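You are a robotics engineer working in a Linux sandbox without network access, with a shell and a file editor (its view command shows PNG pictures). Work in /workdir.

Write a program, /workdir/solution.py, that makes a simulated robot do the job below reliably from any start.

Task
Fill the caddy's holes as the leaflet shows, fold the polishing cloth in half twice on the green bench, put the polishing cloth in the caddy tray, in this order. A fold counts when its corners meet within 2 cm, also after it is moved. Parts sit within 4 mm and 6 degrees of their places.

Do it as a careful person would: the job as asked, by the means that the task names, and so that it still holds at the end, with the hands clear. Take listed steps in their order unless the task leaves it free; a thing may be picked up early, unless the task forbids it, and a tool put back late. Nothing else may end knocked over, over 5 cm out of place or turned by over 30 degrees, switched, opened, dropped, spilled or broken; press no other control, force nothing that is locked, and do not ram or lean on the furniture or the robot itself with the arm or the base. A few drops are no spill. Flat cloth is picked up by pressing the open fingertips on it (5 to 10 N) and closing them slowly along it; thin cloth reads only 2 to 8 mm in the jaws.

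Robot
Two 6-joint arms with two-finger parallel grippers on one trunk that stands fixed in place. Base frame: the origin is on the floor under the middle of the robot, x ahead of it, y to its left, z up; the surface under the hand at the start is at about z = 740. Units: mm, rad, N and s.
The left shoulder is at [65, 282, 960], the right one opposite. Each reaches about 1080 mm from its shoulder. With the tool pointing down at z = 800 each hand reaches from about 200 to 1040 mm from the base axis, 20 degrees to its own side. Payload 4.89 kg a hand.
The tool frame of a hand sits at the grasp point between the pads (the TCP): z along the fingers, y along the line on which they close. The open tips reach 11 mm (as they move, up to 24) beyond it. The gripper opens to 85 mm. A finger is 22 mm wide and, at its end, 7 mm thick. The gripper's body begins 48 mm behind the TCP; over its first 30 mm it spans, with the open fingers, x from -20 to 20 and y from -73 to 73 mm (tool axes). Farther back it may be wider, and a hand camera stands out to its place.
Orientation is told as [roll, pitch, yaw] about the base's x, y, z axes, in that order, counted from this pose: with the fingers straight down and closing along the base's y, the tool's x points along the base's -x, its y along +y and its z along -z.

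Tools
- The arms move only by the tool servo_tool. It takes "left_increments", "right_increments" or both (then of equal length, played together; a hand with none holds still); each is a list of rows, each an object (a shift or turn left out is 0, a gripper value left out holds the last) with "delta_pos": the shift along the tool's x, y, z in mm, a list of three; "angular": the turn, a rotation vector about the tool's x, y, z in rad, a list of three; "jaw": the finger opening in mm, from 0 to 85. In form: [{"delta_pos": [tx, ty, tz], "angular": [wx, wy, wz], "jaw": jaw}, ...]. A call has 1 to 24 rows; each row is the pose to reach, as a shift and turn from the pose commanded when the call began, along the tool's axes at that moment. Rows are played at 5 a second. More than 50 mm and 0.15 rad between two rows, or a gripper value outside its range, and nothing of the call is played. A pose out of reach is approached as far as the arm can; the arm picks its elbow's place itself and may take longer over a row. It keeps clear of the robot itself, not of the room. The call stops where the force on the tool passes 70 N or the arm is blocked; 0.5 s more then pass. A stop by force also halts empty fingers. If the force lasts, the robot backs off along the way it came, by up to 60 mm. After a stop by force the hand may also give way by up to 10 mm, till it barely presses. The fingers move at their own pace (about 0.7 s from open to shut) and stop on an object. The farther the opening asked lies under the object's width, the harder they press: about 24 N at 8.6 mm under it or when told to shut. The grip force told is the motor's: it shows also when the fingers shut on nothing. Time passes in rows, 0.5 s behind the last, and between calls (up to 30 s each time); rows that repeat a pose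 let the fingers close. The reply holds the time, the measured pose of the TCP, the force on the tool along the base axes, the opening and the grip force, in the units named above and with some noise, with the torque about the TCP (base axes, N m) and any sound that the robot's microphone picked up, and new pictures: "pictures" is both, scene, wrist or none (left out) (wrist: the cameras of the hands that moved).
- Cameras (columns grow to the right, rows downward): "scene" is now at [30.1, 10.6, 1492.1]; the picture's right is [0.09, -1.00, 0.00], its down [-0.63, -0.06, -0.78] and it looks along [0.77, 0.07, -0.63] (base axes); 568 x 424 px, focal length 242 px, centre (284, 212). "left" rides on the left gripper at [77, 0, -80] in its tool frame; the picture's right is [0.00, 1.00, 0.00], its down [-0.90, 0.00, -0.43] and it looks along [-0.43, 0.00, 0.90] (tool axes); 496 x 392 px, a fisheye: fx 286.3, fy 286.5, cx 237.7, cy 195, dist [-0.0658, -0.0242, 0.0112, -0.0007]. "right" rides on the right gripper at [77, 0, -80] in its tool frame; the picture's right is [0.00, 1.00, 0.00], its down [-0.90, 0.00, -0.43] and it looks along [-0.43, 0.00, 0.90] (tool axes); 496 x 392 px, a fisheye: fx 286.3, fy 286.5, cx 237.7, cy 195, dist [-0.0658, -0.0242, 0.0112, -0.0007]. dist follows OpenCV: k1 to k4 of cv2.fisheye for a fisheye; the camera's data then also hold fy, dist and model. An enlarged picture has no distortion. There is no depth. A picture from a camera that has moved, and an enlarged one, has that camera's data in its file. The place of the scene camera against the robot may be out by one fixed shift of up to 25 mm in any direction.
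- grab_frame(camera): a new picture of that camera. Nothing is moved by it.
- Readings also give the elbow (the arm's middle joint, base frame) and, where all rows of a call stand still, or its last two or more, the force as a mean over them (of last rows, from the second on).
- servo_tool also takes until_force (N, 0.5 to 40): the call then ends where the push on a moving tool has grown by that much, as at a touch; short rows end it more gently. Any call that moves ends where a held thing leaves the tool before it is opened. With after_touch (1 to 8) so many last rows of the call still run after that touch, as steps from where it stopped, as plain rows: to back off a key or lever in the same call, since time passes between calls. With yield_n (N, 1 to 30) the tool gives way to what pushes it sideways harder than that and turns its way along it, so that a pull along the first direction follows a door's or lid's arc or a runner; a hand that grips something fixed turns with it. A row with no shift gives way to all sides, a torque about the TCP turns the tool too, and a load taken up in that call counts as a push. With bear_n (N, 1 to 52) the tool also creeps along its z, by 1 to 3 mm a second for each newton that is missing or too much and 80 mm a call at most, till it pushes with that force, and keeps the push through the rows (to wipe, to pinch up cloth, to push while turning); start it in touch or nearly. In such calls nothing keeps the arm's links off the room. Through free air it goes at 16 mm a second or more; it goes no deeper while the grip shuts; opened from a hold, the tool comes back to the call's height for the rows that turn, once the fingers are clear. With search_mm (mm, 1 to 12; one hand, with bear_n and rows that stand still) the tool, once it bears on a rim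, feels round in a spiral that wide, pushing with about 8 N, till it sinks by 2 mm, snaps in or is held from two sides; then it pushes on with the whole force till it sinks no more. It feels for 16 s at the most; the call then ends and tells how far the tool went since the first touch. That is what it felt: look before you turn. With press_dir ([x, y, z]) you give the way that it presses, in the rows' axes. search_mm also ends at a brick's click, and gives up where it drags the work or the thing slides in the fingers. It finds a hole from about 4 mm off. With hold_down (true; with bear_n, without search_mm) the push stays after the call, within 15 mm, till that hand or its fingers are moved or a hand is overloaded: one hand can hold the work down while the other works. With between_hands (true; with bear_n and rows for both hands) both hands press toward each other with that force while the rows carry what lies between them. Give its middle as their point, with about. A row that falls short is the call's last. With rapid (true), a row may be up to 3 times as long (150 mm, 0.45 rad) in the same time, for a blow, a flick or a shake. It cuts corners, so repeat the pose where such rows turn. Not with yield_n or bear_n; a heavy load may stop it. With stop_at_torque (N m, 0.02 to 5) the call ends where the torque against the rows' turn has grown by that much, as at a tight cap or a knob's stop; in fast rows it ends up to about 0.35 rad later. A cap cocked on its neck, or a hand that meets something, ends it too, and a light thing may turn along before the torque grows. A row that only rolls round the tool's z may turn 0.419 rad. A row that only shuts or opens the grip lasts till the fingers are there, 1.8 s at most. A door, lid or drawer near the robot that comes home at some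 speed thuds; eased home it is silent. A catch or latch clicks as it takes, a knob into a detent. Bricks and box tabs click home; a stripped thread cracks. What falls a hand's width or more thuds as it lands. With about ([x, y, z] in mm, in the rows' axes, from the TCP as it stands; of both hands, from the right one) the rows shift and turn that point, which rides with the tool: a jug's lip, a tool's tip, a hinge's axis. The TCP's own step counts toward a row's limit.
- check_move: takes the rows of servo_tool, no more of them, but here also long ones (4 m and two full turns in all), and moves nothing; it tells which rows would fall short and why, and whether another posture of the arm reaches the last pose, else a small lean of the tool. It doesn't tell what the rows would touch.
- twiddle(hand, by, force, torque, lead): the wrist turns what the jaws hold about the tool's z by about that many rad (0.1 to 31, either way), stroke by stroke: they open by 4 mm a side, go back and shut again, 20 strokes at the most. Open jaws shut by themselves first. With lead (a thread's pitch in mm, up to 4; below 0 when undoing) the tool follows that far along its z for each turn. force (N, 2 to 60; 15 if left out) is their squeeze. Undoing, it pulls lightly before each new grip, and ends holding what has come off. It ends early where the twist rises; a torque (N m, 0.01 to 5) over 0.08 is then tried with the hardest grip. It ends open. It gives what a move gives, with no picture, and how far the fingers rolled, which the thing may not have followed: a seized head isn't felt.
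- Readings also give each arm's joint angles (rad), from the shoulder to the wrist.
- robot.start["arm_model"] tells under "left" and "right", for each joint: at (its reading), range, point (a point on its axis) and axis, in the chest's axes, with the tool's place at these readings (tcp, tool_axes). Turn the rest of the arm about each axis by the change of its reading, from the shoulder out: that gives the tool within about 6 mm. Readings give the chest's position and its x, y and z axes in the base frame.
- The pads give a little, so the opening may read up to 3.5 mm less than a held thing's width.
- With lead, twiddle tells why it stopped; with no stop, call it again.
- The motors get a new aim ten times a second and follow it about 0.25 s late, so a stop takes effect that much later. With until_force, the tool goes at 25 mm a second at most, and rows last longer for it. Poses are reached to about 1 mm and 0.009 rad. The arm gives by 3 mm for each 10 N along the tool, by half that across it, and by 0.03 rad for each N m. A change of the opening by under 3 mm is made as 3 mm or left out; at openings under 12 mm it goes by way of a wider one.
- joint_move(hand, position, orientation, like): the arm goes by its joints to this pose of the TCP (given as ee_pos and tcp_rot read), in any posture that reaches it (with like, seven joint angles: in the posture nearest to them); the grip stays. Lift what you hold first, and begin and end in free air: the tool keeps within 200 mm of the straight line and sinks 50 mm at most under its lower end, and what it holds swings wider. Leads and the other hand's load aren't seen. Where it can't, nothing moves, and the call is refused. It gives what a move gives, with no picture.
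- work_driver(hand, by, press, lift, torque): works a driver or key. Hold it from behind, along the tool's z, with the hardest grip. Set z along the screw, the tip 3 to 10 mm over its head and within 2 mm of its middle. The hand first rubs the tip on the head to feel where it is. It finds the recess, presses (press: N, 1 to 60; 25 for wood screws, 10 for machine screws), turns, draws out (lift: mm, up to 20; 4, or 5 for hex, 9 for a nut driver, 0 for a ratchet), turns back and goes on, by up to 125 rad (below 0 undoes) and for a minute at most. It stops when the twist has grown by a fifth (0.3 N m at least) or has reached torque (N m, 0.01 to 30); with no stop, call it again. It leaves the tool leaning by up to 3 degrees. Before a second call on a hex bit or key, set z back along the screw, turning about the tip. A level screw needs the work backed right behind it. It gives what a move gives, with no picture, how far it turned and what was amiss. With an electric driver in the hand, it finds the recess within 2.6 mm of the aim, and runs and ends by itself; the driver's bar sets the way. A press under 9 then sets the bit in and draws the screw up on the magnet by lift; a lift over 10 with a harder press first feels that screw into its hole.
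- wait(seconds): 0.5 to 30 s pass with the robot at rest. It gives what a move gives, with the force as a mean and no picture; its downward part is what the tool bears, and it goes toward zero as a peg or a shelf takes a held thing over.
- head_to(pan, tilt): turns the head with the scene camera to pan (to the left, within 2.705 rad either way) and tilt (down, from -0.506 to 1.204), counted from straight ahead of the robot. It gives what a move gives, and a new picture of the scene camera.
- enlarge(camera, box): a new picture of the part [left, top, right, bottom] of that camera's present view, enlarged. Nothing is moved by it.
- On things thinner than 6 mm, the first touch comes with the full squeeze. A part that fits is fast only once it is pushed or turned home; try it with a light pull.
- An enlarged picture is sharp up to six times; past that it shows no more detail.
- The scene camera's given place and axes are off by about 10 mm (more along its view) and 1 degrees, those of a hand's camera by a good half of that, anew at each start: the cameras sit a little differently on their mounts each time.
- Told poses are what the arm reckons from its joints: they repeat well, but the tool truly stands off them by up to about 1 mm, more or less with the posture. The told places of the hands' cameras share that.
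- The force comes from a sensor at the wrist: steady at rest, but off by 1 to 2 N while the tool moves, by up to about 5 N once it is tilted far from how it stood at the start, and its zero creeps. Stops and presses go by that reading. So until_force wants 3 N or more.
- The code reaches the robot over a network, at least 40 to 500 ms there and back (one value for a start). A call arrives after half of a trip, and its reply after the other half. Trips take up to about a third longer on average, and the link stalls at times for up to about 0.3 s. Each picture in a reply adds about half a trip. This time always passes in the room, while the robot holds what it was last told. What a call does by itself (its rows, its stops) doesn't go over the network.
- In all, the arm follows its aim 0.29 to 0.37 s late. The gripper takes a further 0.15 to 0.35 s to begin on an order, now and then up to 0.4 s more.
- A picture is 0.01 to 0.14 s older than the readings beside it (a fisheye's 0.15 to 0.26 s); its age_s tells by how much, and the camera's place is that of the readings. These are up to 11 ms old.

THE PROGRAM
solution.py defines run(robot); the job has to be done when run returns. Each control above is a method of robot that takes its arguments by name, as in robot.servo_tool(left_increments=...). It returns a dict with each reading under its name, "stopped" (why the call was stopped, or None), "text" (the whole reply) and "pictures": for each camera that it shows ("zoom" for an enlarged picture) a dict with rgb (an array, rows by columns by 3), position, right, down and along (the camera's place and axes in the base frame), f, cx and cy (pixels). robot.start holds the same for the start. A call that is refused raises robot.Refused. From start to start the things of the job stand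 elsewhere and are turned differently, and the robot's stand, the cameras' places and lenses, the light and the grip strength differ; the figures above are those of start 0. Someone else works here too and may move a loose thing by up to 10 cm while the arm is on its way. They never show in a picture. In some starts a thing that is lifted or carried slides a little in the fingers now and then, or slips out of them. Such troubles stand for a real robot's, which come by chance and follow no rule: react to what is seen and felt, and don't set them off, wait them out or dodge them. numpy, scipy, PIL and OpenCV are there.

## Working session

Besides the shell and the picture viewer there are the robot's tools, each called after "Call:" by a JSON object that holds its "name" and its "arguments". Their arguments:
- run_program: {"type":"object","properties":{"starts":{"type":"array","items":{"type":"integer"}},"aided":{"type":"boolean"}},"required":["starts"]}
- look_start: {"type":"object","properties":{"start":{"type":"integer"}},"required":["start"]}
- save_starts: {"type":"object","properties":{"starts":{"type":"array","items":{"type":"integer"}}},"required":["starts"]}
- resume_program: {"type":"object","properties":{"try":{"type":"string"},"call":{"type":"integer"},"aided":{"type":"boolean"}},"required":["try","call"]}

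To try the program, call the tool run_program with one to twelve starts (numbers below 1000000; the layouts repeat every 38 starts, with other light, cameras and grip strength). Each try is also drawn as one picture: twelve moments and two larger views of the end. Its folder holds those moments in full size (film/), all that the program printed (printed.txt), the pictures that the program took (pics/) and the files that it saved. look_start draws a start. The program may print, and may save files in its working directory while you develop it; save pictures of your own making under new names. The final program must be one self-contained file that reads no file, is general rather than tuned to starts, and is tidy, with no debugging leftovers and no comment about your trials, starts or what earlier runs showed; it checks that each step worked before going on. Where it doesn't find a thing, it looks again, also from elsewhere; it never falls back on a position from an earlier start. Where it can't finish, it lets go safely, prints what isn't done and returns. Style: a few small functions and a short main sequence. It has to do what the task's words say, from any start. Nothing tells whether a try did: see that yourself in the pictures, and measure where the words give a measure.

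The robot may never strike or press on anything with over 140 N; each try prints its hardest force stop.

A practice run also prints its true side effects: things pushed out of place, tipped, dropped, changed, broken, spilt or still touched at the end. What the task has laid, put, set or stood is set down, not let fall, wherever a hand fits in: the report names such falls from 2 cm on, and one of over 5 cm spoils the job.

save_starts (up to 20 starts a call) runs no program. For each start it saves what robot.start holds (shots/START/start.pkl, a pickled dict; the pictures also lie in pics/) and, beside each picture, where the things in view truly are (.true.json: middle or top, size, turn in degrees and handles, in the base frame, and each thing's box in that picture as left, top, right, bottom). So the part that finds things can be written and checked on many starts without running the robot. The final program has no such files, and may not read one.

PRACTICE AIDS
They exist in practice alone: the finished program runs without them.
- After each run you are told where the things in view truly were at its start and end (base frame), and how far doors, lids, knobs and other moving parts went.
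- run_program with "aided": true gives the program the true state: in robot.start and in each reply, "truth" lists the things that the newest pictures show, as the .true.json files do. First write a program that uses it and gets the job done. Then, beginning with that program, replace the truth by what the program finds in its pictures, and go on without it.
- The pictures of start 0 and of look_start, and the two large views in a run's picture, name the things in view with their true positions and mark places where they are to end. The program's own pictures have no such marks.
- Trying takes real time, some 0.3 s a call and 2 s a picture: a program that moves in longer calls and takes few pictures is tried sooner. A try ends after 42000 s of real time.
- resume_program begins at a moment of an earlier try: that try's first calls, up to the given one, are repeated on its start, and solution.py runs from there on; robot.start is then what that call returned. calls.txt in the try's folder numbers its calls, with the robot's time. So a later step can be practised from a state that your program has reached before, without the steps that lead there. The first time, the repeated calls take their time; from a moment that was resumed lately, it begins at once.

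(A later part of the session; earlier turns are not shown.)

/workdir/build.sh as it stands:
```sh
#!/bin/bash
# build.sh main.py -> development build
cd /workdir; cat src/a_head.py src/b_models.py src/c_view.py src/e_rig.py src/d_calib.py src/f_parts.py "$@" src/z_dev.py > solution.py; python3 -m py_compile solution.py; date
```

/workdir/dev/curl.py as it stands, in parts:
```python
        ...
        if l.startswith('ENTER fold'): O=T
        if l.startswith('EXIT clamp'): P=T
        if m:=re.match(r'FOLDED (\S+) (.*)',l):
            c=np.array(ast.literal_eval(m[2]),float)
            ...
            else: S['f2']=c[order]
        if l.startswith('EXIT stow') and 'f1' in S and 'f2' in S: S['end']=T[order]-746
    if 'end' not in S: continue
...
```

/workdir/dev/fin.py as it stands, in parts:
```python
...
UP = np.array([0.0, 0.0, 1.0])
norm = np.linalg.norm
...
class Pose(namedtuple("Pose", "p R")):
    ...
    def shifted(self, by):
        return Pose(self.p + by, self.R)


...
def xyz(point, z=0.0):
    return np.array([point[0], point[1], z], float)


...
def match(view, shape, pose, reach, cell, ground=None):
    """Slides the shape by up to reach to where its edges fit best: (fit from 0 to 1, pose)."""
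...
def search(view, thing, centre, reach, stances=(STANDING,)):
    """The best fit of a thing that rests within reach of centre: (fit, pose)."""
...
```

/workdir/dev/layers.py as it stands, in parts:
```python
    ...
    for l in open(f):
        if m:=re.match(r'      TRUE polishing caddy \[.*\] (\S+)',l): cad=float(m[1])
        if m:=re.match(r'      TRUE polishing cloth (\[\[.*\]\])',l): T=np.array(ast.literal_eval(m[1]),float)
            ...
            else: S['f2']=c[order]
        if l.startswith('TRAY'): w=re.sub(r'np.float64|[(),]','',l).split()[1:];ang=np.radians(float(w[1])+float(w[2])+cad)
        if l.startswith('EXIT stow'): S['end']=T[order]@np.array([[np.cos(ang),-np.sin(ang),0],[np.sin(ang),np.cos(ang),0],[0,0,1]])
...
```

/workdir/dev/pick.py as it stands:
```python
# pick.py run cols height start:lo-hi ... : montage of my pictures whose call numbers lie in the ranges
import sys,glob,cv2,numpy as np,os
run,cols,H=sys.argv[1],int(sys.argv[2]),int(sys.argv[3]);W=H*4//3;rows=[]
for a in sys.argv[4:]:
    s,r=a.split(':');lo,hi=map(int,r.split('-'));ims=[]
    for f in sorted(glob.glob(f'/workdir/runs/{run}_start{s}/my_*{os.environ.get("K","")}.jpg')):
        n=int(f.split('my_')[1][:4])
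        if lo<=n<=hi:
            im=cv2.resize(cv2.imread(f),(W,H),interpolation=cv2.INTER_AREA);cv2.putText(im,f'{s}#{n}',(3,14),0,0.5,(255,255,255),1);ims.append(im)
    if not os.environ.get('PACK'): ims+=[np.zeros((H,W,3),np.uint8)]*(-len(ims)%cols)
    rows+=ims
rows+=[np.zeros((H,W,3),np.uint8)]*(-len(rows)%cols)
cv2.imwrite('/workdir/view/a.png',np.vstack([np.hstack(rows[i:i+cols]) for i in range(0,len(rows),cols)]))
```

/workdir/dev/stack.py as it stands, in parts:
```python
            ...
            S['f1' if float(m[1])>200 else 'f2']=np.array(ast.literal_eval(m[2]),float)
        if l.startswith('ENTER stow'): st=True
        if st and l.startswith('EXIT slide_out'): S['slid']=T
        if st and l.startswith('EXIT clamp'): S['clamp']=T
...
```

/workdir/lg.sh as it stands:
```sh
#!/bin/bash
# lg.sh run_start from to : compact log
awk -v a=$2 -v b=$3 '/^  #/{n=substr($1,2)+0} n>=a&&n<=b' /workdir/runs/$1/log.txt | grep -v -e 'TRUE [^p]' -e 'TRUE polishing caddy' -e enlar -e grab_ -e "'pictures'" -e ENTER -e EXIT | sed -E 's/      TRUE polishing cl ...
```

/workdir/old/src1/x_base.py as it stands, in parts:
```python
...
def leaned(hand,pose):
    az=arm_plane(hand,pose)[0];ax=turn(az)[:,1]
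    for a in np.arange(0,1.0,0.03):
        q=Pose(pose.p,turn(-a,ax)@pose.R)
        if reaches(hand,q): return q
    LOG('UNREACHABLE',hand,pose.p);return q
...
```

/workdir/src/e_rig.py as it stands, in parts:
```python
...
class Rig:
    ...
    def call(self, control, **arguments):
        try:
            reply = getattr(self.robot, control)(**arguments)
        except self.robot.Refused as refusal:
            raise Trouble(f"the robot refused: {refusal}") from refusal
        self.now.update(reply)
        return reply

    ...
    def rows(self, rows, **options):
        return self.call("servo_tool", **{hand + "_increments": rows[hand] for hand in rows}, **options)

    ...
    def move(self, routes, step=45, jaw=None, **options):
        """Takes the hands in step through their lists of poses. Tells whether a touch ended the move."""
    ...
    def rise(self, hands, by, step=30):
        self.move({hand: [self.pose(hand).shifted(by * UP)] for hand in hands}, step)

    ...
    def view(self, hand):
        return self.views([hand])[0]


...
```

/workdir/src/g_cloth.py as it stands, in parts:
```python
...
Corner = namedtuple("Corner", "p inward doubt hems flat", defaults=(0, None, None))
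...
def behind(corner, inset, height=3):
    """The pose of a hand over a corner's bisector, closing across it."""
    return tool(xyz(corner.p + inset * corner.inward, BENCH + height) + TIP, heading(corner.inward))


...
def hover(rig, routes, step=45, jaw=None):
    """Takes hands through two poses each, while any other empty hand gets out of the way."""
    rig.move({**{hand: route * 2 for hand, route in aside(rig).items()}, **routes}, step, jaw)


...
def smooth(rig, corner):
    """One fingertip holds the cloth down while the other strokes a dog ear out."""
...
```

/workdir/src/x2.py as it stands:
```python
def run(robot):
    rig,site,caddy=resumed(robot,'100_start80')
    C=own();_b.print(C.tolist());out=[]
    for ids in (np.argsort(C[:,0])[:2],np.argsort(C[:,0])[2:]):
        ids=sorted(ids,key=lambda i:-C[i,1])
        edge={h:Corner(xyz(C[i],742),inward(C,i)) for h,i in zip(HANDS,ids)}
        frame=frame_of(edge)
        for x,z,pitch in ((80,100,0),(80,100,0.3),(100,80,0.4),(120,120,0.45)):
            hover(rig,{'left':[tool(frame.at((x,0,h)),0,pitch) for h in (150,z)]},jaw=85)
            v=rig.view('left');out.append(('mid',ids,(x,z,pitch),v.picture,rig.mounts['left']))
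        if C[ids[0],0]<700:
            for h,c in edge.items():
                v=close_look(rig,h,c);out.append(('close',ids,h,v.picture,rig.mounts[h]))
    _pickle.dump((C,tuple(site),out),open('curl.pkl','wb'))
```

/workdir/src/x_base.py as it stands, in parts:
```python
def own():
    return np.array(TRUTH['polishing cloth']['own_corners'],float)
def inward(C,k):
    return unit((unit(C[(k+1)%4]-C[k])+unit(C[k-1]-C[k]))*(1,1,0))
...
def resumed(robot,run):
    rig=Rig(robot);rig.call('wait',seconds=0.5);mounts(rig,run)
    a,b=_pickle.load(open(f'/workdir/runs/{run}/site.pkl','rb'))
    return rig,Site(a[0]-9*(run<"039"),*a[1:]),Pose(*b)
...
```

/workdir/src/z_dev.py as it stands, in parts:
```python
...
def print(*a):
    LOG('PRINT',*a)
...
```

View /workdir/view/a.png

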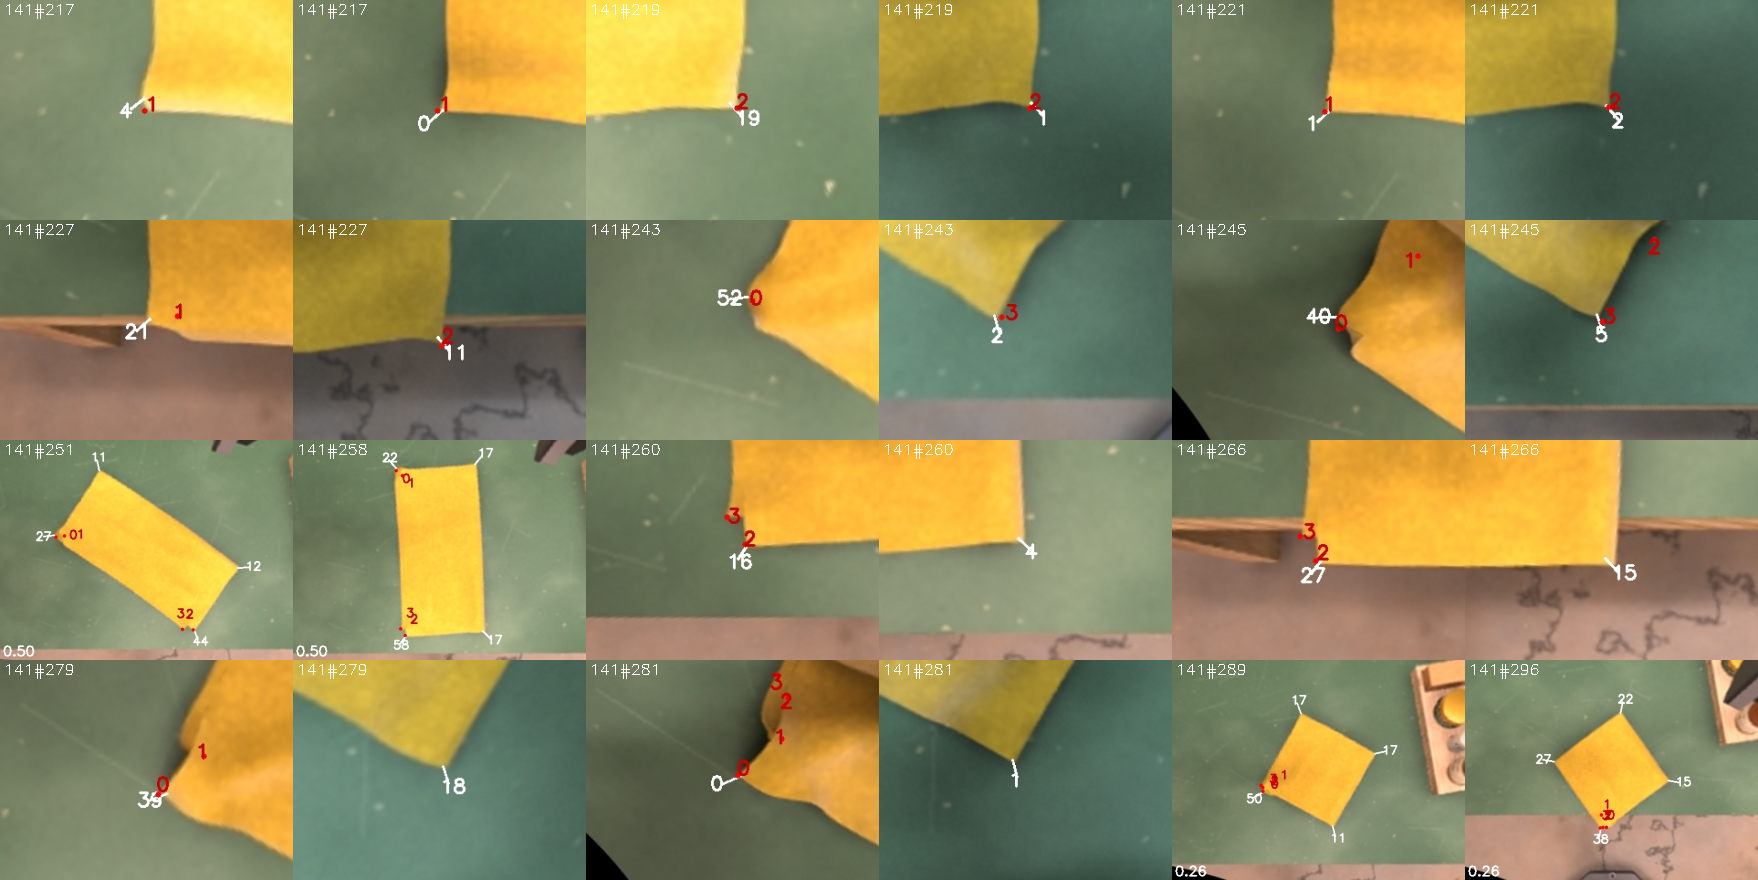

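```bash
cd /workdir && cat > dev/stubs.py <<'EOF'
import sys,glob,re,ast,numpy as np
for run in sys.argv[1:]:
  for f in sorted(glob.glob(f'/workdir/runs/{run}_start*/log.txt'),key=lambda f:int(f.split('start')[1].split('/')[0])):
    cl=[];T=None;out=[]
    for l in open(f):
        if m:=re.match(r'      TRUE polishing cloth (\[\[.*\]\])',l): T=np.array(ast.literal_eval(m[1]),float)
        if l.startswith('CLOSE'): cl.append(l)
        if l.startswith('JUT'):
            fr=list(map(float,l.split()[2:]));s=[]
            for c,F in zip(cl[-2:],fr):
                e=np.array(re.search(r'\[([^\]]*)\]',c)[1].split(),float)-(6,0)
                ks=[(float(d)+np.hypot(float(x)-e[0]-6,float(y)-e[1]),float(x),float(y),int(d)) for x,y,d in re.findall(r'\((-?\d+),(-?\d+)\) d(\d+)',c)]
                _,x,y,d=min(ks);t=T[np.linalg.norm(T[:,:2]-e,axis=1).argmin()];tt=t[:2]-e
                s.append('jut%3.0f dx%3.0f dy%3.0f d%-2d'%(F-x,x-e[0],y-e[1],d)+(' true%3.0f%4.0f z%2.0f'%(*tt,t[2]-740) if np.linalg.norm(tt)<40 else ' '*15))
            out.append(' | '.join(s))
    for i,o in enumerate(out): print(f.split('/')[3].replace('_start',':').ljust(8),o)
EOF
python3 dev/stubs.py 091 100 103 105
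```

```text
091:20   jut  9 dx  4 dy  2 d35 true  2   2 z12 | jut  3 dx 11 dy  8 d8  true 23  10 z 1
091:20   jut 17 dx  3 dy  0 d0  true  2   3 z-3 | jut 20 dx  1 dy  1 d12               
091:21   jut 12 dx  2 dy -3 d0  true  0  -1 z-3 | jut 12 dx  1 dy  1 d25 true  0  -2 z-1
091:21   jut 20 dx  2 dy -3 d0  true  0  -1 z-4 | jut 19 dx  3 dy  3 d13               
091:31   jut 14 dx  1 dy -1 d0  true  0  -0 z-2 | jut 13 dx  1 dy  2 d32 true  1  -1 z-1
091:31   jut 22 dx  1 dy -4 d0  true -1  -2 z 0 | jut 20 dx  2 dy  2 d8                
091:44   jut 14 dx  1 dy -1 d22 true  0  -1 z 5 | jut  5 dx  8 dy  2 d32 true  6   0 z-12
091:44   jut 20 dx  2 dy -2 d7  true  0  -2 z 4 | jut 21 dx  1 dy  1 d7                
091:51   jut 16 dx -2 dy-13 d80 true  6  -0 z-10 | jut 13 dx  1 dy  2 d0  true -1   1 z 1
091:51   jut 18 dx  3 dy -0 d12 true  4   3 z-6 | jut 20 dx  1 dy  5 d18               
091:54   jut 12 dx  3 dy -0 d10 true  1  -0 z 1 | jut 12 dx  3 dy  4 d10 true  1   0 z-6
091:54   jut 16 dx  6 dy  0 d30 true  3   2 z-8 | jut 19 dx  3 dy  5 d38               
091:66   jut 14 dx  0 dy -4 d22 true  1  -2 z-2 | jut 12 dx  3 dy  4 d27 true  3   2 z-6
091:66   jut 21 dx  1 dy -4 d0  true  1  -1 z-4 | jut 20 dx  2 dy  4 d25               
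091:71   jut 13 dx  0 dy -2 d19 true -2  -2 z 5 | jut  8 dx  6 dy  2 d42 true  3   2 z 7
091:71   jut 18 dx  3 dy -8 d9  true  2  -3 z-11 | jut 19 dx  2 dy  4 d19               
091:71   jut 11 dx  2 dy -3 d0  true  0  -1 z-2 | jut  4 dx 10 dy  2 d63 true  4   1 z-8
100:76   jut 10 dx  3 dy -1 d22 true  0   1 z 0 | jut 11 dx  2 dy  1 d3  true  2  -2 z-2
100:76   jut 18 dx  2 dy -1 d13 true  0  -0 z-5 | jut 18 dx  3 dy  4 d28               
100:78   jut 13 dx  0 dy -2 d1  true -1  -2 z 0 | jut 13 dx  0 dy  2 d16 true -1   0 z-2
100:78   jut 23 dx -2 dy -6 d29 true  0  -2 z-7 | jut 20 dx  1 dy  4 d25               
100:79   jut  5 dx  9 dy -1 d82 true  4  -2 z-10 | jut 12 dx  1 dy  0 d0  true -1  -2 z 0
100:79   jut 21 dx  1 dy -3 d3  true -2  -0 z-3 | jut 21 dx  1 dy  1 d9                
100:80   jut 14 dx  1 dy -2 d4  true  0   1 z-5 | jut 12 dx  4 dy  4 d36 true  1   3 z 3
100:80   jut 16 dx -2 dy -3 d14 true -6   0 z 9 | jut 16 dx  0 dy  1 d2  true -5   1 z 9
100:80   jut 18 dx  5 dy  1 d32 true  3   1 z13 | jut 22 dx  0 dy  1 d15               
100:81   jut 12 dx  2 dy -2 d0  true  0  -2 z-4 | jut  5 dx  8 dy  3 d34 true  5  -2 z-9
100:81   jut 22 dx  1 dy -2 d0  true -2  -2 z-1 | jut 20 dx  2 dy  4 d15               
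100:83   jut 15 dx  0 dy -3 d28 true  2   1 z-4 | jut 13 dx  2 dy  3 d42 true  1   3 z 3
100:83   jut 20 dx  3 dy -6 d28 true  2  -1 z-9 | jut 19 dx  3 dy  3 d37               
100:84   jut 12 dx  2 dy -1 d0  true  1   2 z 0 | jut  4 dx 12 dy -2 d45 true  7   2 z-13
100:84   jut 22 dx  0 dy -7 d61 true  2   2 z-6 | jut 22 dx  0 dy  3 d0                
100:85   jut 15 dx -1 dy -3 d15 true -2  -3 z-2 | jut 13 dx  2 dy  2 d16 true  2  -2 z-5
100:85   jut 21 dx  1 dy -3 d19 true  2  -1 z-6 | jut 19 dx  3 dy  4 d38               
100:87   jut 14 dx  1 dy -3 d28 true  2  -0 z-4 | jut 13 dx  2 dy  3 d30 true  2   0 z-6
100:87   jut 21 dx  2 dy -4 d8  true  1  -1 z-8 | jut 21 dx  2 dy  6 d31               
100:88   jut 10 dx  4 dy -2 d0  true  3   1 z-7 | jut 11 dx  4 dy  1 d0  true  2  -3 z-7
100:88   jut 17 dx -2 dy -5 d0  true -3  -3 z 2 | jut 17 dx -1 dy  2 d14 true -5   3 z10
100:88   jut 17 dx  6 dy -0 d1  true  6  -1 z 9 | jut 22 dx  1 dy  4 d10               
103:80   jut 13 dx  1 dy -3 d5  true  0   1 z-5 | jut 14 dx  2 dy  1 d24 true  1  -2 z-3
103:80   jut 25 dx -2 dy -4 d21 true -3  -0 z-1 | jut 20 dx  2 dy  5 d38               
105:137  jut 12 dx  2 dy  1 d0  true  1   2 z 0 | jut 11 dx  3 dy  1 d0  true -2   2 z 6
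105:137  jut 22 dx -1 dy -5 d3  true  0   0 z-4 | jut 19 dx  2 dy  5 d26               
105:138  jut 13 dx  2 dy -4 d31 true  2  -1 z-7 | jut 13 dx  0 dy  2 d20 true  0   1 z-1
105:138  jut 24 dx -1 dy -4 d13 true  2  -3 z-9 | jut 20 dx  2 dy  3 d15               
105:139  jut 14 dx  0 dy -2 d14 true  0   0 z-4 | jut 10 dx  3 dy  2 d41 true  2  -2 z-7
105:139  jut 20 dx  2 dy -2 d18 true  1  -0 z-5 | jut 20 dx  1 dy  5 d31               
105:139  jut 14 dx  1 dy -2 d0  true  0  -1 z-4 | jut 12 dx  2 dy  3 d19 true  1  -1 z-2
105:139  jut 21 dx  2 dy -1 d4  true -1  -1 z 1 | jut 21 dx  1 dy  5 d4                
105:140  jut 14 dx  0 dy -2 d29 true -4  -4 z13 | jut 11 dx  1 dy -2 d36 true -1  -2 z 5
105:140  jut 20 dx  2 dy -1 d9  true  0   2 z-4 | jut 19 dx  2 dy  3 d7                
105:141  jut  3 dx 11 dy -2 d21 true 12 -14 z 1 | jut 12 dx  2 dy  1 d11 true -1  -1 z 0
105:141  jut 20 dx  2 dy -2 d27 true  1   1 z 1 | jut 20 dx  2 dy  2 d15               
105:142  jut 10 dx  4 dy -2 d6  true  4   1 z-8 | jut 13 dx  1 dy  0 d0  true -1   0 z 4
105:142  jut 20 dx  2 dy -2 d0  true  1   0 z 0 | jut 21 dx  1 dy  3 d0                
105:143  jut 11 dx  3 dy -2 d0  true  2   0 z 0 | jut  4 dx 10 dy  3 d22 true  8   1 z-13
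105:143  jut 21 dx  2 dy -1 d15 true  1   0 z-4 | jut 21 dx  1 dy  5 d20               
105:144  jut  6 dx  7 dy -4 d53 true  3  -4 z-10 | jut 10 dx  3 dy  0 d0  true  1  -1 z 0
105:144  jut 18 dx  3 dy -2 d8  true  2   2 z-4 | jut 22 dx  0 dy  5 d13               
105:144  jut 12 dx  1 dy -1 d20 true  1   1 z-1 | jut 12 dx  1 dy  3 d22 true  0   2 z-2
105:144  jut 20 dx  1 dy -5 d6  true -1  -1 z-5 | jut 21 dx  1 dy  2 d4                
105:145  jut 12 dx  2 dy -2 d0  true  1   0 z-1 | jut 13 dx  1 dy  3 d25 true  0   1 z-1
105:145  jut 21 dx  1 dy -4 d13 true  1   0 z-4 | jut 20 dx  2 dy  3 d1                
105:146  jut 12 dx  2 dy -3 d0  true  0  -1 z-1 | jut 12 dx  2 dy  4 d29 true  2  -1 z-7
105:146  jut 20 dx  2 dy -4 d17 true  1  -0 z-8 | jut 20 dx  2 dy  4 d25               
105:146  jut 12 dx  3 dy  0 d5  true  1   0 z 1 | jut 13 dx  2 dy  3 d0  true  1  -1 z-4
105:146  jut 22 dx  1 dy -2 d2  true -1  -1 z 2 | jut 21 dx  2 dy  4 d9                
105:147  jut 13 dx  1 dy -2 d25 true  0  -0 z-2 | jut 14 dx  1 dy  1 d0  true -1  -1 z-2
105:147  jut 21 dx  1 dy -4 d7  true  0  -0 z-2 | jut 20 dx  2 dy  0 d9                
105:148  jut 11 dx  3 dy -2 d16 true  3  -1 z 1 | jut  8 dx  6 dy  0 d49 true  4  -2 z-9
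105:148  jut 20 dx  2 dy -0 d14 true  2   2 z-5 | jut 21 dx  1 dy  4 d19               
```

```bash
cd /workdir && python3 dev/layers.py 090 091 100 103 105 | tail -32; cat > dev/bias.py <<'EOF'
import numpy as np
from scipy.optimize import minimize
B=np.load('/workdir/view/ends.npy');B=np.concatenate([B,0*B[:,:1]],1)
def gaps(q):
    C=B.copy();C[:,:3,:2]+=q.reshape(3,2);return np.linalg.norm(C[:,:,None]-C[:,None],axis=3).max((1,2))
print(np.sort(gaps(np.zeros(6))).round())
for name,f in (('all',lambda p:p),('fold2',lambda p:np.r_[p[:2],p[:2],0,0])):
    r=minimize(lambda p:(gaps(f(p))**4).mean()**.25,np.zeros(6),method='Powell');print(name,f(r.x).round(1),np.sort(gaps(f(r.x))).round())
EOF
python3 dev/bias.py
```

```text
090:10    -4   5  10 |  -1   3   9 |  -3   3   0   ||   -1   1   7 |  -1   0   6 |  -3  -6   0   10
091:20    11 -22   7 |   2   6   1 |  -8 -10   1   ||   27  -7   5 |  -3   3   1 |   2 -14   4   32
091:21    -2  -8   4 |  -1   1   5 |  -1  -5   1   ||    5  -5   5 |  -2  -2   5 |   2  -8   0   9
091:31   -13  -8   1 |  -4   3   3 |  -6  -8   0   ||    0  -7  10 |  -1   1   9 |   2 -10   6   12
091:44    -9   1   6 |  -6   1   6 |  -7   1   0   ||   -2  -6   7 |  -3  -6   6 |  -4  -6   0   9
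091:51     4  20   2 |   2  19  -1 |  -4  16  -2   ||   -4  12   6 |  -8  12   1 |  -9   7   0   14
091:54    -2   4   2 |  -3   6   0 |  -5  -6   2   ||   -1   4   2 |  -4   1   0 |   1  -9   2   13
091:66    -2  -2   8 |  -3   3   6 |  -7  -5   4   ||    3  -3   9 |  -2  -4   9 |   1  -9   6   11
100:76     5   2   3 |  -1   0   2 |   4   0  -1   ||   10   4  -1 |   4  -3   0 |   6  -1  -2   10
100:78    -9  -8   8 |  -5  -5   6 |  -3  -3   0   ||    1 -14   3 |  -2 -13   4 |   2  -3  -1   14
100:79     4  13   2 |   5   9   1 |   2   9   1   ||    3   8   5 |   5   8   4 |  -4   6   1   10
100:80     6   7  16 |  -2   1   6 |  -1   7   2   ||   -8  12  16 | -10   2  12 | -16   5   6   21
100:81     4  -2   5 |  -5   1   4 |   3   6   4   ||   12   3   5 |   2  -4   6 |   1   3   5   13
100:83     1  -9  10 |  -4  -1   4 |  -3   0   2   ||   15  -6  11 |   2  -5   7 |   1  -4   5   20
100:84    -4   0   2 |  -4   3   1 |  -7   1   0   ||    4  -6   3 |   1  -4   1 |  -2  -5   0   8
100:85    -1   0   4 |  -2  -2   1 |   0  -3   1   ||    6  -2   6 |   4  -5   4 |   6  -5   1   9
100:87     1  -4   5 |  -5   0   5 |  -2  -1   2   ||   13  -2  10 |   2  -3  11 |   2  -1   6   17
100:88    10   0  14 |  -2   1   7 |   2   3   6   ||   17   6  15 |   6  -2  10 |   2   2   6   23
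103:80     1  -4  12 |   1   1  10 |  -3  -8   0   ||   10   1  13 |   4   2  12 |   6  -9   1   16
105:137    3  10  10 |   2  10   4 |  -3   7   0   ||    3   6  13 |   1   7   5 |  -4   1   0   16
105:138   -3  -4  11 |  -4  -3   5 |  -4  -3   4   ||    9  -6  11 |   6  -6   3 |   0  -4   3   15
105:139   -3  -9  10 |  -4  -1   7 |   1  -6   3   ||   12  -7  11 |   3  -4  10 |   7  -2   4   17
105:140   -1  -6  12 |  -3   1   4 |  -4  -1   0   ||   16  -7  13 |   6  -4   5 |   3  -6   1   22
105:141  -19  11   9 | -17  16   6 | -25   8  -1   ||  -12  -4   7 | -14   0   7 | -20 -12  -1   23
105:142    1   1   6 |  -1   3   3 |  -2   4   2   ||    8  -4   9 |   4  -3   5 |   2  -1   5   13
105:143   -6   0   3 |  -3   2   2 |   2  -2   0   ||    2  -1   2 |  -8 -11   1 |   4  -2   0   15
105:144    1  -4   9 |  -4  -1   8 |   1   3   9   ||   10  -3   9 |   2  -7  10 |   0   1  11   14
105:145    3  -5  11 |  -1   0  10 |   0   0   5   ||   14  -1  11 |   6  -2  13 |   3  -1   6   18
105:146    8  14   7 |   2  17   7 |   4  15   5   ||    2  10   8 |  -6   8   7 |  -5   9   5   13
105:147    0   8   3 |  -2   4   3 |   1   6   2   ||    2   5   6 |   1   1   5 |  -1   4   4   8
105:148   -1  11   3 |  -2  12   1 |  -6   5   0   ||   -1   6   3 |  -3   7   2 |  -4  -1   0   9
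median     0   0   6 |  -2   1   4 |  -2   0   1   ||    4  -1   8 |   1  -2   6 |   1  -2   2
[ 8.  8.  9.  9.  9.  9. 10. 10. 10. 11. 12. 13. 13. 13. 13. 14. 14. 14.
 15. 15. 16. 16. 17. 17. 18. 20. 21. 22. 23. 23.]
all [-4.9 -0.7  1.9  1.   1.6  2.3] [ 7.  8.  8.  8.  8.  9.  9.  9. 10. 11. 12. 12. 12. 13. 13. 13. 13. 14.
 14. 15. 15. 15. 15. 16. 16. 16. 19. 20. 21. 23.]
fold2 [-3.4 -0.7 -3.4 -0.7  0.   0. ] [ 7.  7.  8.  9.  9.  9. 10. 10. 11. 11. 11. 12. 13. 13. 13. 14. 14. 14.
 14. 15. 15. 16. 16. 16. 17. 18. 20. 21. 23. 23.]
```

```bash
cd /workdir && cat > dev/shear.py <<'EOF'
# shear.py RUN..: u (inward) and z of top/2nd/3rd relative to the bottom corner through the stow
import sys,glob,re,ast,numpy as np
ALL=[]
for run in sys.argv[1:]:
  for f in sorted(glob.glob(f'/workdir/runs/{run}_start*/log.txt'),key=lambda f:int(f.split('start')[1].split('/')[0])):
    T=None;S={};cad=52;st=None;seq=[]
    for l in open(f):
        if m:=re.match(r'      TRUE polishing caddy \[.*\] (\S+)',l): cad=float(m[1])
        if m:=re.match(r'      TRUE polishing cloth (\[\[.*\]\])',l): T=np.array(ast.literal_eval(m[1]),float)
        if l.startswith('EXIT clamp'): P=T
        if m:=re.match(r'FOLDED (\S+) (.*)',l):
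            c=np.array(ast.literal_eval(m[2]),float)
            if float(m[1])>200:
                held=list(np.argsort(P[:,0])[:2]);free=[i for i in range(4) if i not in held]
                held.sort(key=lambda i:c[i,1]);free.sort(key=lambda i:c[i,1]);order=[held[0],free[0],free[1],held[1]]
            else: S={'f2':(c[order],-np.pi/4)}
        if l.startswith('ENTER stow'): st=1
        if st==1 and l.startswith('EXIT slide_out'): S['slid']=(T[order],-0.155)
        if st==1 and re.search(r' R21 ',l): S['lift']=(T[order],-0.155)
        if st==1 and l.startswith('EXIT clamp'): S['clamp']=(T[order],-0.155)
        if l.startswith('TRAY'): w=re.sub(r'np.float64|[(),]','',l).split()[1:];ang=np.radians(float(w[1])+float(w[2])+cad);st=2
        if st==2 and re.search(r' R2 ',l): S['laid']=(T[order],ang)
        if st==2 and 'laid' in S and 'open' not in S and re.search(r' R\d+ ',l) and not re.search(r' R[24] ',l): S['open']=(T[order],ang)
        if l.startswith('EXIT stow'): S['end']=(T[order],ang);st=None
    if 'end' not in S or len(S)<7: continue
    A=[]
    for k,(C,a) in S.items():
        D=C[:3]-C[3];A.append(np.r_[D[:,:2]@(np.cos(a),np.sin(a)),D[0,2]])
    ALL.append(A);fm=lambda A:' |'.join('%4d%4d%4d z%3d'%tuple(np.round(a)) for a in A)
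    print(f.split('/')[3].replace('_start',':').ljust(8),fm(A))
print(' '*8,*[k.ljust(17) for k in S]);print('median  ',fm(np.median(ALL,0)))
EOF
python3 dev/shear.py 100 105; ./lg.sh 105_start140 478 506
```

```text
100:76      2  -1   3 z  3 |   3  -1   3 z  4 |   3  -1   3 z  2 |   3  -2   3 z  1 |   4   2   3 z -3 |   4   3   4 z -3 |  10   4   6 z -1
100:78     -1   0   0 z  8 |  -6  -5   0 z  4 |  -5  -4   0 z  7 |  -6  -6   0 z  3 |   1   0   2 z  7 |   3   2   2 z  7 |   1  -2   2 z  3
100:79     -6  -3  -5 z  2 |  -6  -3  -5 z  3 |  -5  -3  -5 z  5 |  -7  -4  -5 z  2 |  -2  -1  -3 z  5 |   1   2  -1 z  4 |   3   5  -4 z  5
100:80     -1  -2  -6 z 16 | -11 -13 -16 z 29 |  -7  -7 -11 z 20 | -16 -16 -18 z  4 |  -6  -6  -8 z 13 |  -4  -6 -10 z 18 |  -8 -10 -16 z 16
100:81      4  -4  -2 z  5 |   4  -3  -2 z  7 |   4  -4  -2 z  3 |   3  -4  -2 z  1 |   4   0   0 z -3 |   5   0  -1 z -2 |  12   2   1 z  5
100:83      7  -2  -2 z 10 |   7  -3  -2 z 14 |  10  -2  -2 z  8 |   6  -3  -3 z  1 |   6   0  -1 z -5 |  13   2   1 z -1 |  15   2   1 z 11
100:84     -3  -5  -6 z  2 |  -3  -5  -5 z  6 |  -3  -4  -3 z  3 |  -3  -5  -4 z  2 |   1  -1   0 z  3 |   1  -1  -1 z  3 |   4   1  -2 z  3
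100:85     -1   0   2 z  4 |  -2  -3   0 z  6 |  -2  -3   0 z  3 |  -3  -3   0 z  2 |   1   1   2 z  0 |   2   3   3 z  2 |   6   4   6 z  6
100:87      4  -4  -1 z  5 |   4  -4  -1 z  7 |   4  -4  -1 z  5 |   3  -4  -2 z  1 |   4   0   0 z -4 |   8   2   2 z -2 |  13   2   2 z 10
100:88      7  -2  -1 z 14 |   7  -1  -2 z 16 |   7  -1  -2 z 11 |   4  -3  -2 z  0 |   4   1   0 z -4 |   4   0   0 z -5 |  17   6   2 z 15
105:137    -5  -6  -7 z 10 |  -6  -6  -7 z 12 |  -5  -6  -7 z  7 |  -6  -6  -7 z  3 |  -2  -2  -3 z  5 |   0  -1  -2 z  4 |   3   1  -4 z 13
105:138     1  -1  -1 z 11 |   0  -1  -1 z 15 |   0  -1  -1 z  7 |  -1  -2  -2 z  2 |   2   0   0 z  1 |   2   1   0 z  1 |   9   6   0 z 11
105:139     4  -2   5 z 10 |   5  -2   7 z 11 |   4  -3   5 z  8 |   4  -3   6 z  2 |   4   1   3 z -3 |   8   1   3 z  0 |  12   3   7 z 11
105:140     4  -3  -2 z 12 |   1  -6  -3 z 20 |   5  -3  -3 z 10 |   2  -3  -2 z  1 |   5   2   1 z -2 |  10   2   1 z  1 |  16   6   3 z 13
105:141   -21 -23 -23 z  9 | -21 -23 -20 z  7 | -21 -23 -24 z  9 | -23 -24 -25 z  5 |  -9 -10 -11 z 19 |  -9 -10 -12 z 16 | -12 -14 -20 z  7
105:142     0  -3  -4 z  6 |  -2  -3  -4 z  8 |   0  -2  -3 z  6 |  -2  -3  -4 z  2 |   2   2   0 z  1 |   5   2   1 z  2 |   8   4   2 z  9
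105:143    -4  -4   3 z  3 |   3  -7   3 z  0 |   0  -9   3 z  1 |  -5 -11   2 z  3 |   0  -5   1 z  4 |  -1  -6   1 z  3 |   2  -8   4 z  2
105:144     4  -2  -1 z  9 |   4  -2  -1 z 12 |   3  -2  -1 z  6 |   2  -4  -4 z  2 |   4   1   0 z -1 |   4   0   0 z  1 |  10   2   1 z  9
105:145     6  -1   0 z 11 |   6  -1   1 z 11 |   6  -1   1 z  6 |   4  -2   0 z  2 |   5   1   1 z -4 |   7   1   1 z -3 |  14   6   3 z 11
105:146    -4 -11  -8 z  7 |  -6 -12  -9 z 14 |  -4  -9  -6 z  7 |  -6 -11  -8 z  2 |  -2  -6  -5 z  3 |   1  -2  -2 z  5 |   2  -6  -5 z  8
105:147    -6  -4  -4 z  3 |  -7  -6  -6 z  7 |  -5  -4  -3 z  7 |  -5  -4  -3 z  3 |  -1   0  -1 z  5 |  -1   0  -1 z  4 |   2   1  -1 z  6
105:148    -8 -10  -8 z  3 |  -8  -9  -7 z  4 |  -9  -9  -7 z  3 |  -9  -9  -7 z  3 |  -3  -3  -3 z  7 |  -3  -4  -2 z  7 |  -1  -3  -4 z  3
         f2                slid              lift              clamp             laid              open              end              
median      0  -3  -2 z  8 |  -1  -4  -2 z  8 |   0  -3  -2 z  6 |  -2  -4  -3 z  2 |   1   0   0 z  1 |   3   0   0 z  2 |   7   2   1 z  8
  #478 L4 [677 93 778] [  52   -5 -128] w30 R4 [610 -9.6 778] [-52  -5  63] w30 
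   T 678,103,764 | 674,105,741 | 678,105,741 | 678,94,770
  #479 L9 [696 128 878] [  52   -5 -128] w30 R9 [586 -42 879] [-52  -5  63] w30 
   T 676,107,745 | 674,106,741 | 678,105,741 | 674,100,753
FOLDED 148 -4,73,5 | -5,71,1 | -1,72,1 | -2,66,13
  #480 L24 [718 218 1200] a0 w85 R24 [721 -219 1200] a0 w85 
  #482 L9 [679 15 1173] a-23 w85 R9 [541 -518 1120] a0 w85 
SHEET 0.26 (803,32) d12 (602,-15) d13 (726,-93) d23 (677,106) d24
OBLONG 0.52 0.51 0.26 0.97 153 151
  #484 L13 [700 6.2 784] a-34 w60 R13 [539 -520 1119] a0 w60 
  #485 L9 [703 6.5 761] a-34 F[0.2 -1.2 0.6] w60 {'until_force': 4} stopped in row 9 (left hand): touch
   T 676,107,745 | 674,106,741 | 678,105,741 | 675,100,753
  #486 L8 [703 6.4 761] a-34 F[-0.6 -0.7 5.2] w60 {'bear_n': 5}
  #487 L15 [603 -6.2 761] a34 F[1.8 -0.6 5.3] w60 {'bear_n': 5}
   T 500,8,744 | 503,6,733 | 506,10,731 | 506,4,751
  #488 L4 [603 -6.1 869] a34 w60 
   T 499,8,743 | 502,6,733 | 505,9,731 | 505,4,751
  #489 L9 [634 -25 1170] [  0   9 -27] w60 R9 [539 -520 1120] a0 w60 
SHEET 0.25 (504,8) d12 (618,96) d13 (584,-108) d14 (704,-25) d20
OBLONG 0.52 0.51 0.25 0.97 153 150
  #491 L15 [540 520 1119] a0 w60 R15 [539 5.5 847] a-10 w60 
  #493 check t=None/2971  every row is in reach
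TILT 1.3
  #494 R18 [509 -34 901] [-29  -6  93] w70 
  #495 R8 [476 4.3 749] [-80  -1  97] w70 
  #496 R21 [513 5.6 780] [-80  -2  97] w70 
   T 500,8,752 | 500,6,748 | 503,9,747 | 507,3,757
  #497 R21 [500 4.6 746] [-81  -1  97] w3.5 
   T 499,8,747 | 499,6,747 | 502,10,746 | 503,4,747
  #498 R3 [500 4.7 746] [-81  -1  97] w3.5 
TRAY 0 135 0
  #499 R24 [688 -212 1098] [-55  -5  33] w3.5 
   T 691,-210,1100 | 689,-211,1099 | 694,-210,1097 | 689,-216,1097
  #500 R12 [777 -410 1109] [-29 -10 -30] w3.5 
   T 780,-412,1110 | 779,-411,1110 | 784,-414,1109 | 775,-412,1106
  #501 R22 [893 -289 779] [-30 -10 -30] w3.5 
   T 895,-292,779 | 894,-290,779 | 899,-293,778 | 890,-292,776
  #502 R2 [893 -289 779] [-29 -10 -30] w11 
   T 897,-290,778 | 897,-288,778 | 902,-291,776 | 888,-294,777
  #503 R4 [891 -293 781] [-29 -10 -30] w30 
   T 901,-288,775 | 900,-286,775 | 905,-289,774 | 893,-292,775
  #504 R9 [895 -268 925] [-26 -14 -31] w30 
   T 906,-279,752 | 907,-276,748 | 913,-278,747 | 897,-285,760
  #505 L9 [719 220 1200] a0 w85 R9 [718 -220 1198] a0 w85 
```

```bash
cd /workdir && cat > src/x1.py <<'EOF'
def press(rig,hand,c,inset,N,rows=10,jaw=0):
    pose=behind(c,inset,0)
    hover(rig,{hand:[leaned(hand,pose.shifted(z*UP)) for z in (70,30)]},jaw=jaw)
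    rig.move({hand:[leaned(hand,pose)]},4,until_force=4)
    rig.rows({hand:[{}]*rows},bear_n=N);a=own()
    rig.rise([hand],60);rig.call('wait',seconds=1.0);rig.view(hand)
def run(robot):
    rig,site,caddy=resumed(robot,'100_start80')
    C=own();ids=sorted(np.argsort(C[:,0])[:2],key=lambda i:-C[i,1])
    def cn(i): C=own();return Corner(xyz(C[i],742),inward(C,i))
    def rep(n): _b.print(n,own()[ids].tolist())
    rep('start')
    smooth(rig,cn(ids[1]));rig.view('right');rep('smooth R')
    press(rig,'left',cn(ids[0]),8,6);rep('press L 6')
    press(rig,'left',cn(ids[0]),8,25,20);rep('press L 25')
    press(rig,'left',cn(ids[0]),20,25,20);rep('press L 25 in')
    smooth(rig,cn(ids[0]));rig.view('left');rep('smooth L')
EOF
./build.sh src/g_cloth.py src/x_base.py src/x1.py
```

```text
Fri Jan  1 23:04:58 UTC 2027
```

Call:
{"name": "resume_program", "arguments": {"try": "100_start80", "call": 249, "aided": true}}

```text
start 80: the program ran to its end; ended at 683 s after 31 calls; force stops 0; side effects: none; picture: runs/106_start80/film.png
truly, at the start (base frame, mm): polishing caddy middle [757.0, -415.0, 754.0], turned 34.0 degrees; shellac bottle middle [810.0, -43.0, 798.0], turned 24.0 degrees; oil dropper middle [928.0, -30.0, 791.0], turned 136.0 degrees; beeswax jar middle [866.0, 223.0, 767.0], turned -143.0 degrees; cork block middle [815.0, 43.0, 762.0], turned -20.0 degrees; polishing cloth middle [634.0, 184.0, 758.0], its own corners [[593.0, 288.0, 741.0], [672.0, 198.0, 740.0], [579.0, 105.0, 741.0], [643.0, 104.0, 771.0]], 19% lying open; green bench top [878.0, -20.0, 740.0], turned -90.0 degrees; caddy tray top [779.0, -447.0, 746.0], turned 34.0 degrees
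truly, at the end (base frame, mm): polishing caddy middle [757.0, -415.0, 754.0], turned 34.0 degrees; shellac bottle middle [631.0, -369.0, 804.0], turned -2.0 degrees; oil dropper middle [671.0, -342.0, 797.0], turned -84.0 degrees; beeswax jar middle [717.0, -311.0, 773.0], turned 160.0 degrees; cork block middle [765.0, -279.0, 768.0], turned 34.0 degrees; polishing cloth middle [717.0, 60.0, 741.0], its own corners [[569.0, -83.0, 754.0], [580.0, 204.0, 752.0], [868.0, 206.0, 741.0], [860.0, -86.0, 741.0]], 98% lying open; green bench top [878.0, -20.0, 740.0], turned -90.0 degrees; caddy tray top [779.0, -448.0, 746.0], turned 34.0 degrees
start [[582.0, 203.0, 759.0], [571.0, -85.0, 754.0]]
smooth R [[583.0, 203.0, 759.0], [571.0, -85.0, 753.0]]
press L 6 [[580.0, 203.0, 752.0], [571.0, -85.0, 753.0]]
press L 25 [[580.0, 203.0, 753.0], [571.0, -85.0, 753.0]]
press L 25 in [[579.0, 203.0, 752.0], [571.0, -85.0, 753.0]]
smooth L [[580.0, 204.0, 752.0], [569.0, -83.0, 754.0]]
real 132
```

```bash
cd /workdir && cat >> dev/bias.py <<'EOF'
B=B[(np.abs(B[:,:,0]).min(1)<99)&(B[:,2,0]>-12)&(B[:,0,2]<15)]
for q in ((0,0,0),(-3.5,-3.5,0),(-5.5,-2.4,0),(-3.2,0,3.2),(-5,0,0),(-7,-2,0),(-7,0,0)):
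    g=gaps(np.c_[q,(0,0,0)].ravel());print(q,round((g**4).mean()**.25,1),np.sort(g)[-10:].round(1))
EOF
python3 dev/bias.py | tail -7
```

```text
(0, 0, 0) 14.6 [14.4 15.2 15.3 15.8 16.4 16.7 17.5 18.  19.5 21.8]
(-3.5, -3.5, 0) 13.9 [14.3 14.6 14.6 15.4 15.4 16.1 16.4 17.  18.2 19.3]
(-5.5, -2.4, 0) 13.4 [14.  14.4 14.8 14.8 14.9 15.7 16.1 16.1 17.3 18.1]
(-3.2, 0, 3.2) 13.9 [14.4 14.5 14.9 15.3 15.5 15.6 16.3 17.2 17.9 19.5]
(-5, 0, 0) 13.2 [14.5 14.6 14.6 14.7 14.8 15.3 15.6 15.8 16.  18.4]
(-7, -2, 0) 13.4 [13.8 14.1 14.9 15.2 15.4 15.6 15.9 16.9 17.  17.3]
(-7, 0, 0) 13.3 [14.1 14.5 14.9 15.2 15.3 15.4 15.6 15.9 17.  17.3]
```

```bash
cd /workdir && grep -E "^(plan|depth|searched|caddy fit|PRINT|closer)" runs/105_start138/log.txt | cut -c1-130 | head -90; PACK=1 K='s' python3 dev/pick.py 105 7 190 137:120-230 137:355-450 139:270-290 146:235-256 144:200-240
```

```text
plan shellac bottle True 0.01 right 0.0 [716.6  56.9 740. ] [ 682.5 -219.1  746. ]
closer 0.83 [-0.3  0.1  0. ]
caddy fit 0.44 [ 772.9 -319.1  740. ] 5.81
depth [ 0.3 -0.3  0.2]
searched [ 0.3 -0.3  0.1]
plan oil dropper True 0.0 right 0.0 [851.7 -60.  740. ] [ 730.7 -214.4  746. ]
closer 0.77 [0.2 0.2 0. ]
caddy fit 0.4 [ 772.8 -318.6  740. ] 5.99
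depth [0.5 0.4 0.4]
searched [0.5 0.5 0.3]
plan beeswax jar True 10.16 left 5.0 [823.2 191.5 740. ] [ 785.3 -208.7  746. ]
closer 0.78 [ 1.6 -0.   0. ]
caddy fit 0.39 [ 776.3 -318.8  740. ] 5.58
depth [-0.2 -0.2 21.6]
searched [-0.  -0.2 21.6]
depth [ 0.3  0.3 21.5]
searched [ 0.6  0.2 21.4]
depth [ 0.6 -0.2 21.3]
searched [ 0.4 -0.2 21.2]
depth [ 0.1 -0.3 21.3]
searched [ 0.5 -0.2 21. ]
depth [ 0.2 -0.2 21.1]
searched [ 0.5 -0.1 20.9]
depth [ 0.1 -0.1 21.3]
searched [ 0.2 -0.4 21.1]
depth [-0.1 -0.  20.9]
searched [ 0.2 -0.1 20.7]
depth [ 0.6 -0.2 21. ]
searched [ 0.6 -0.4 20.8]
plan beeswax jar True 10.16 left 5.0 [814.5 191.  740. ] [ 785.5 -209.1  746. ]
closer 0.78 [ 1.5 -0.1  0. ]
caddy fit 0.42 [ 776.  -318.7  740. ] 5.63
depth [-0.2  0.1 21.9]
searched [ 0.2  0.1 21.6]
depth [-0.2  0.2 21.8]
searched [-0.   0.  21.7]
depth [ 0.1  0.3 21.5]
searched [ 0.5 -0.1 21.3]
depth [ 0.6  0.2 21.4]
searched [ 0.7  0.2 21.2]
depth [-0.3 -0.5 21. ]
searched [-0.1 -0.5 20.9]
depth [ 0.4 -0.4 20.7]
searched [ 0.8 -0.5 20.5]
depth [ 0.7 -0.8 19. ]
searched [ 0.4 -0.6 19.3]
depth [ 0.4 -0.2 21.2]
searched [ 0.5 -0.4 21.1]
plan beeswax jar True 10.16 left 5.0 [808.2 189.7 740. ] [ 785.3 -208.9  746. ]
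closer 0.78 [1.3 0.1 0. ]
caddy fit 0.42 [ 775.5 -318.7  740. ] 5.62
depth [ 0.5  0.5 21.9]
searched [ 0.1  0.1 21.6]
depth [ 0.4  0.  21.7]
searched [ 0.4 -0.1 21.6]
depth [-0.3  0.5 21.9]
searched [-0.   0.  21.6]
depth [ 0.  -0.4 21.2]
searched [ 0.1 -0.  21.1]
depth [ 0.4 -0.5 21.2]
searched [ 0.  -0.5 21.1]
depth [ 0.6 -0.8 21.2]
searched [ 0.5 -0.6 21.1]
depth [ 0.1 -0.1 21.6]
searched [ 0.2 -0.3 21.5]
depth [-0.2 -0.4 21. ]
searched [-0.5 -0.3 21.1]
plan beeswax jar True 10.16 left 5.0 [803.8 189.6 740. ] [ 785.1 -208.4  746. ]
closer 0.78 [1.3 0.1 0. ]
caddy fit 0.41 [ 775.8 -318.6  740. ] 5.63
depth [-0.2  0.1 22. ]
searched [ 0.1  0.1 21.8]
depth [-0.1 -0.4 21.9]
searched [ 0.1 -0.4 21.8]
depth [ 0.2 -0.6 21.5]
searched [ 0.4 -0.7 21.4]
depth [ 0.7  0.2 21.5]
searched [ 0.5 -0.1 21.4]
depth [-0.2 -1.1 18.5]
searched [-0.2 -0.6  0.8]
plan cork block False 0.88 left 0.0 [891.2 455.5 740. ] [700. -60. 740.]
closer 0.76 [ 0.1 -0.3  0. ]
plan cork block True 8.32 right 0.0 [697.8 -59.9 740. ] [ 843.6 -202.4  746. ]
closer 0.58 [-0.2  1.5  0. ]
caddy fit 0.31 [ 772.8 -318.9  740. ] 5.57
depth [0.3 0.2 3.7]
searched [0.6 0.2 3.6]
```

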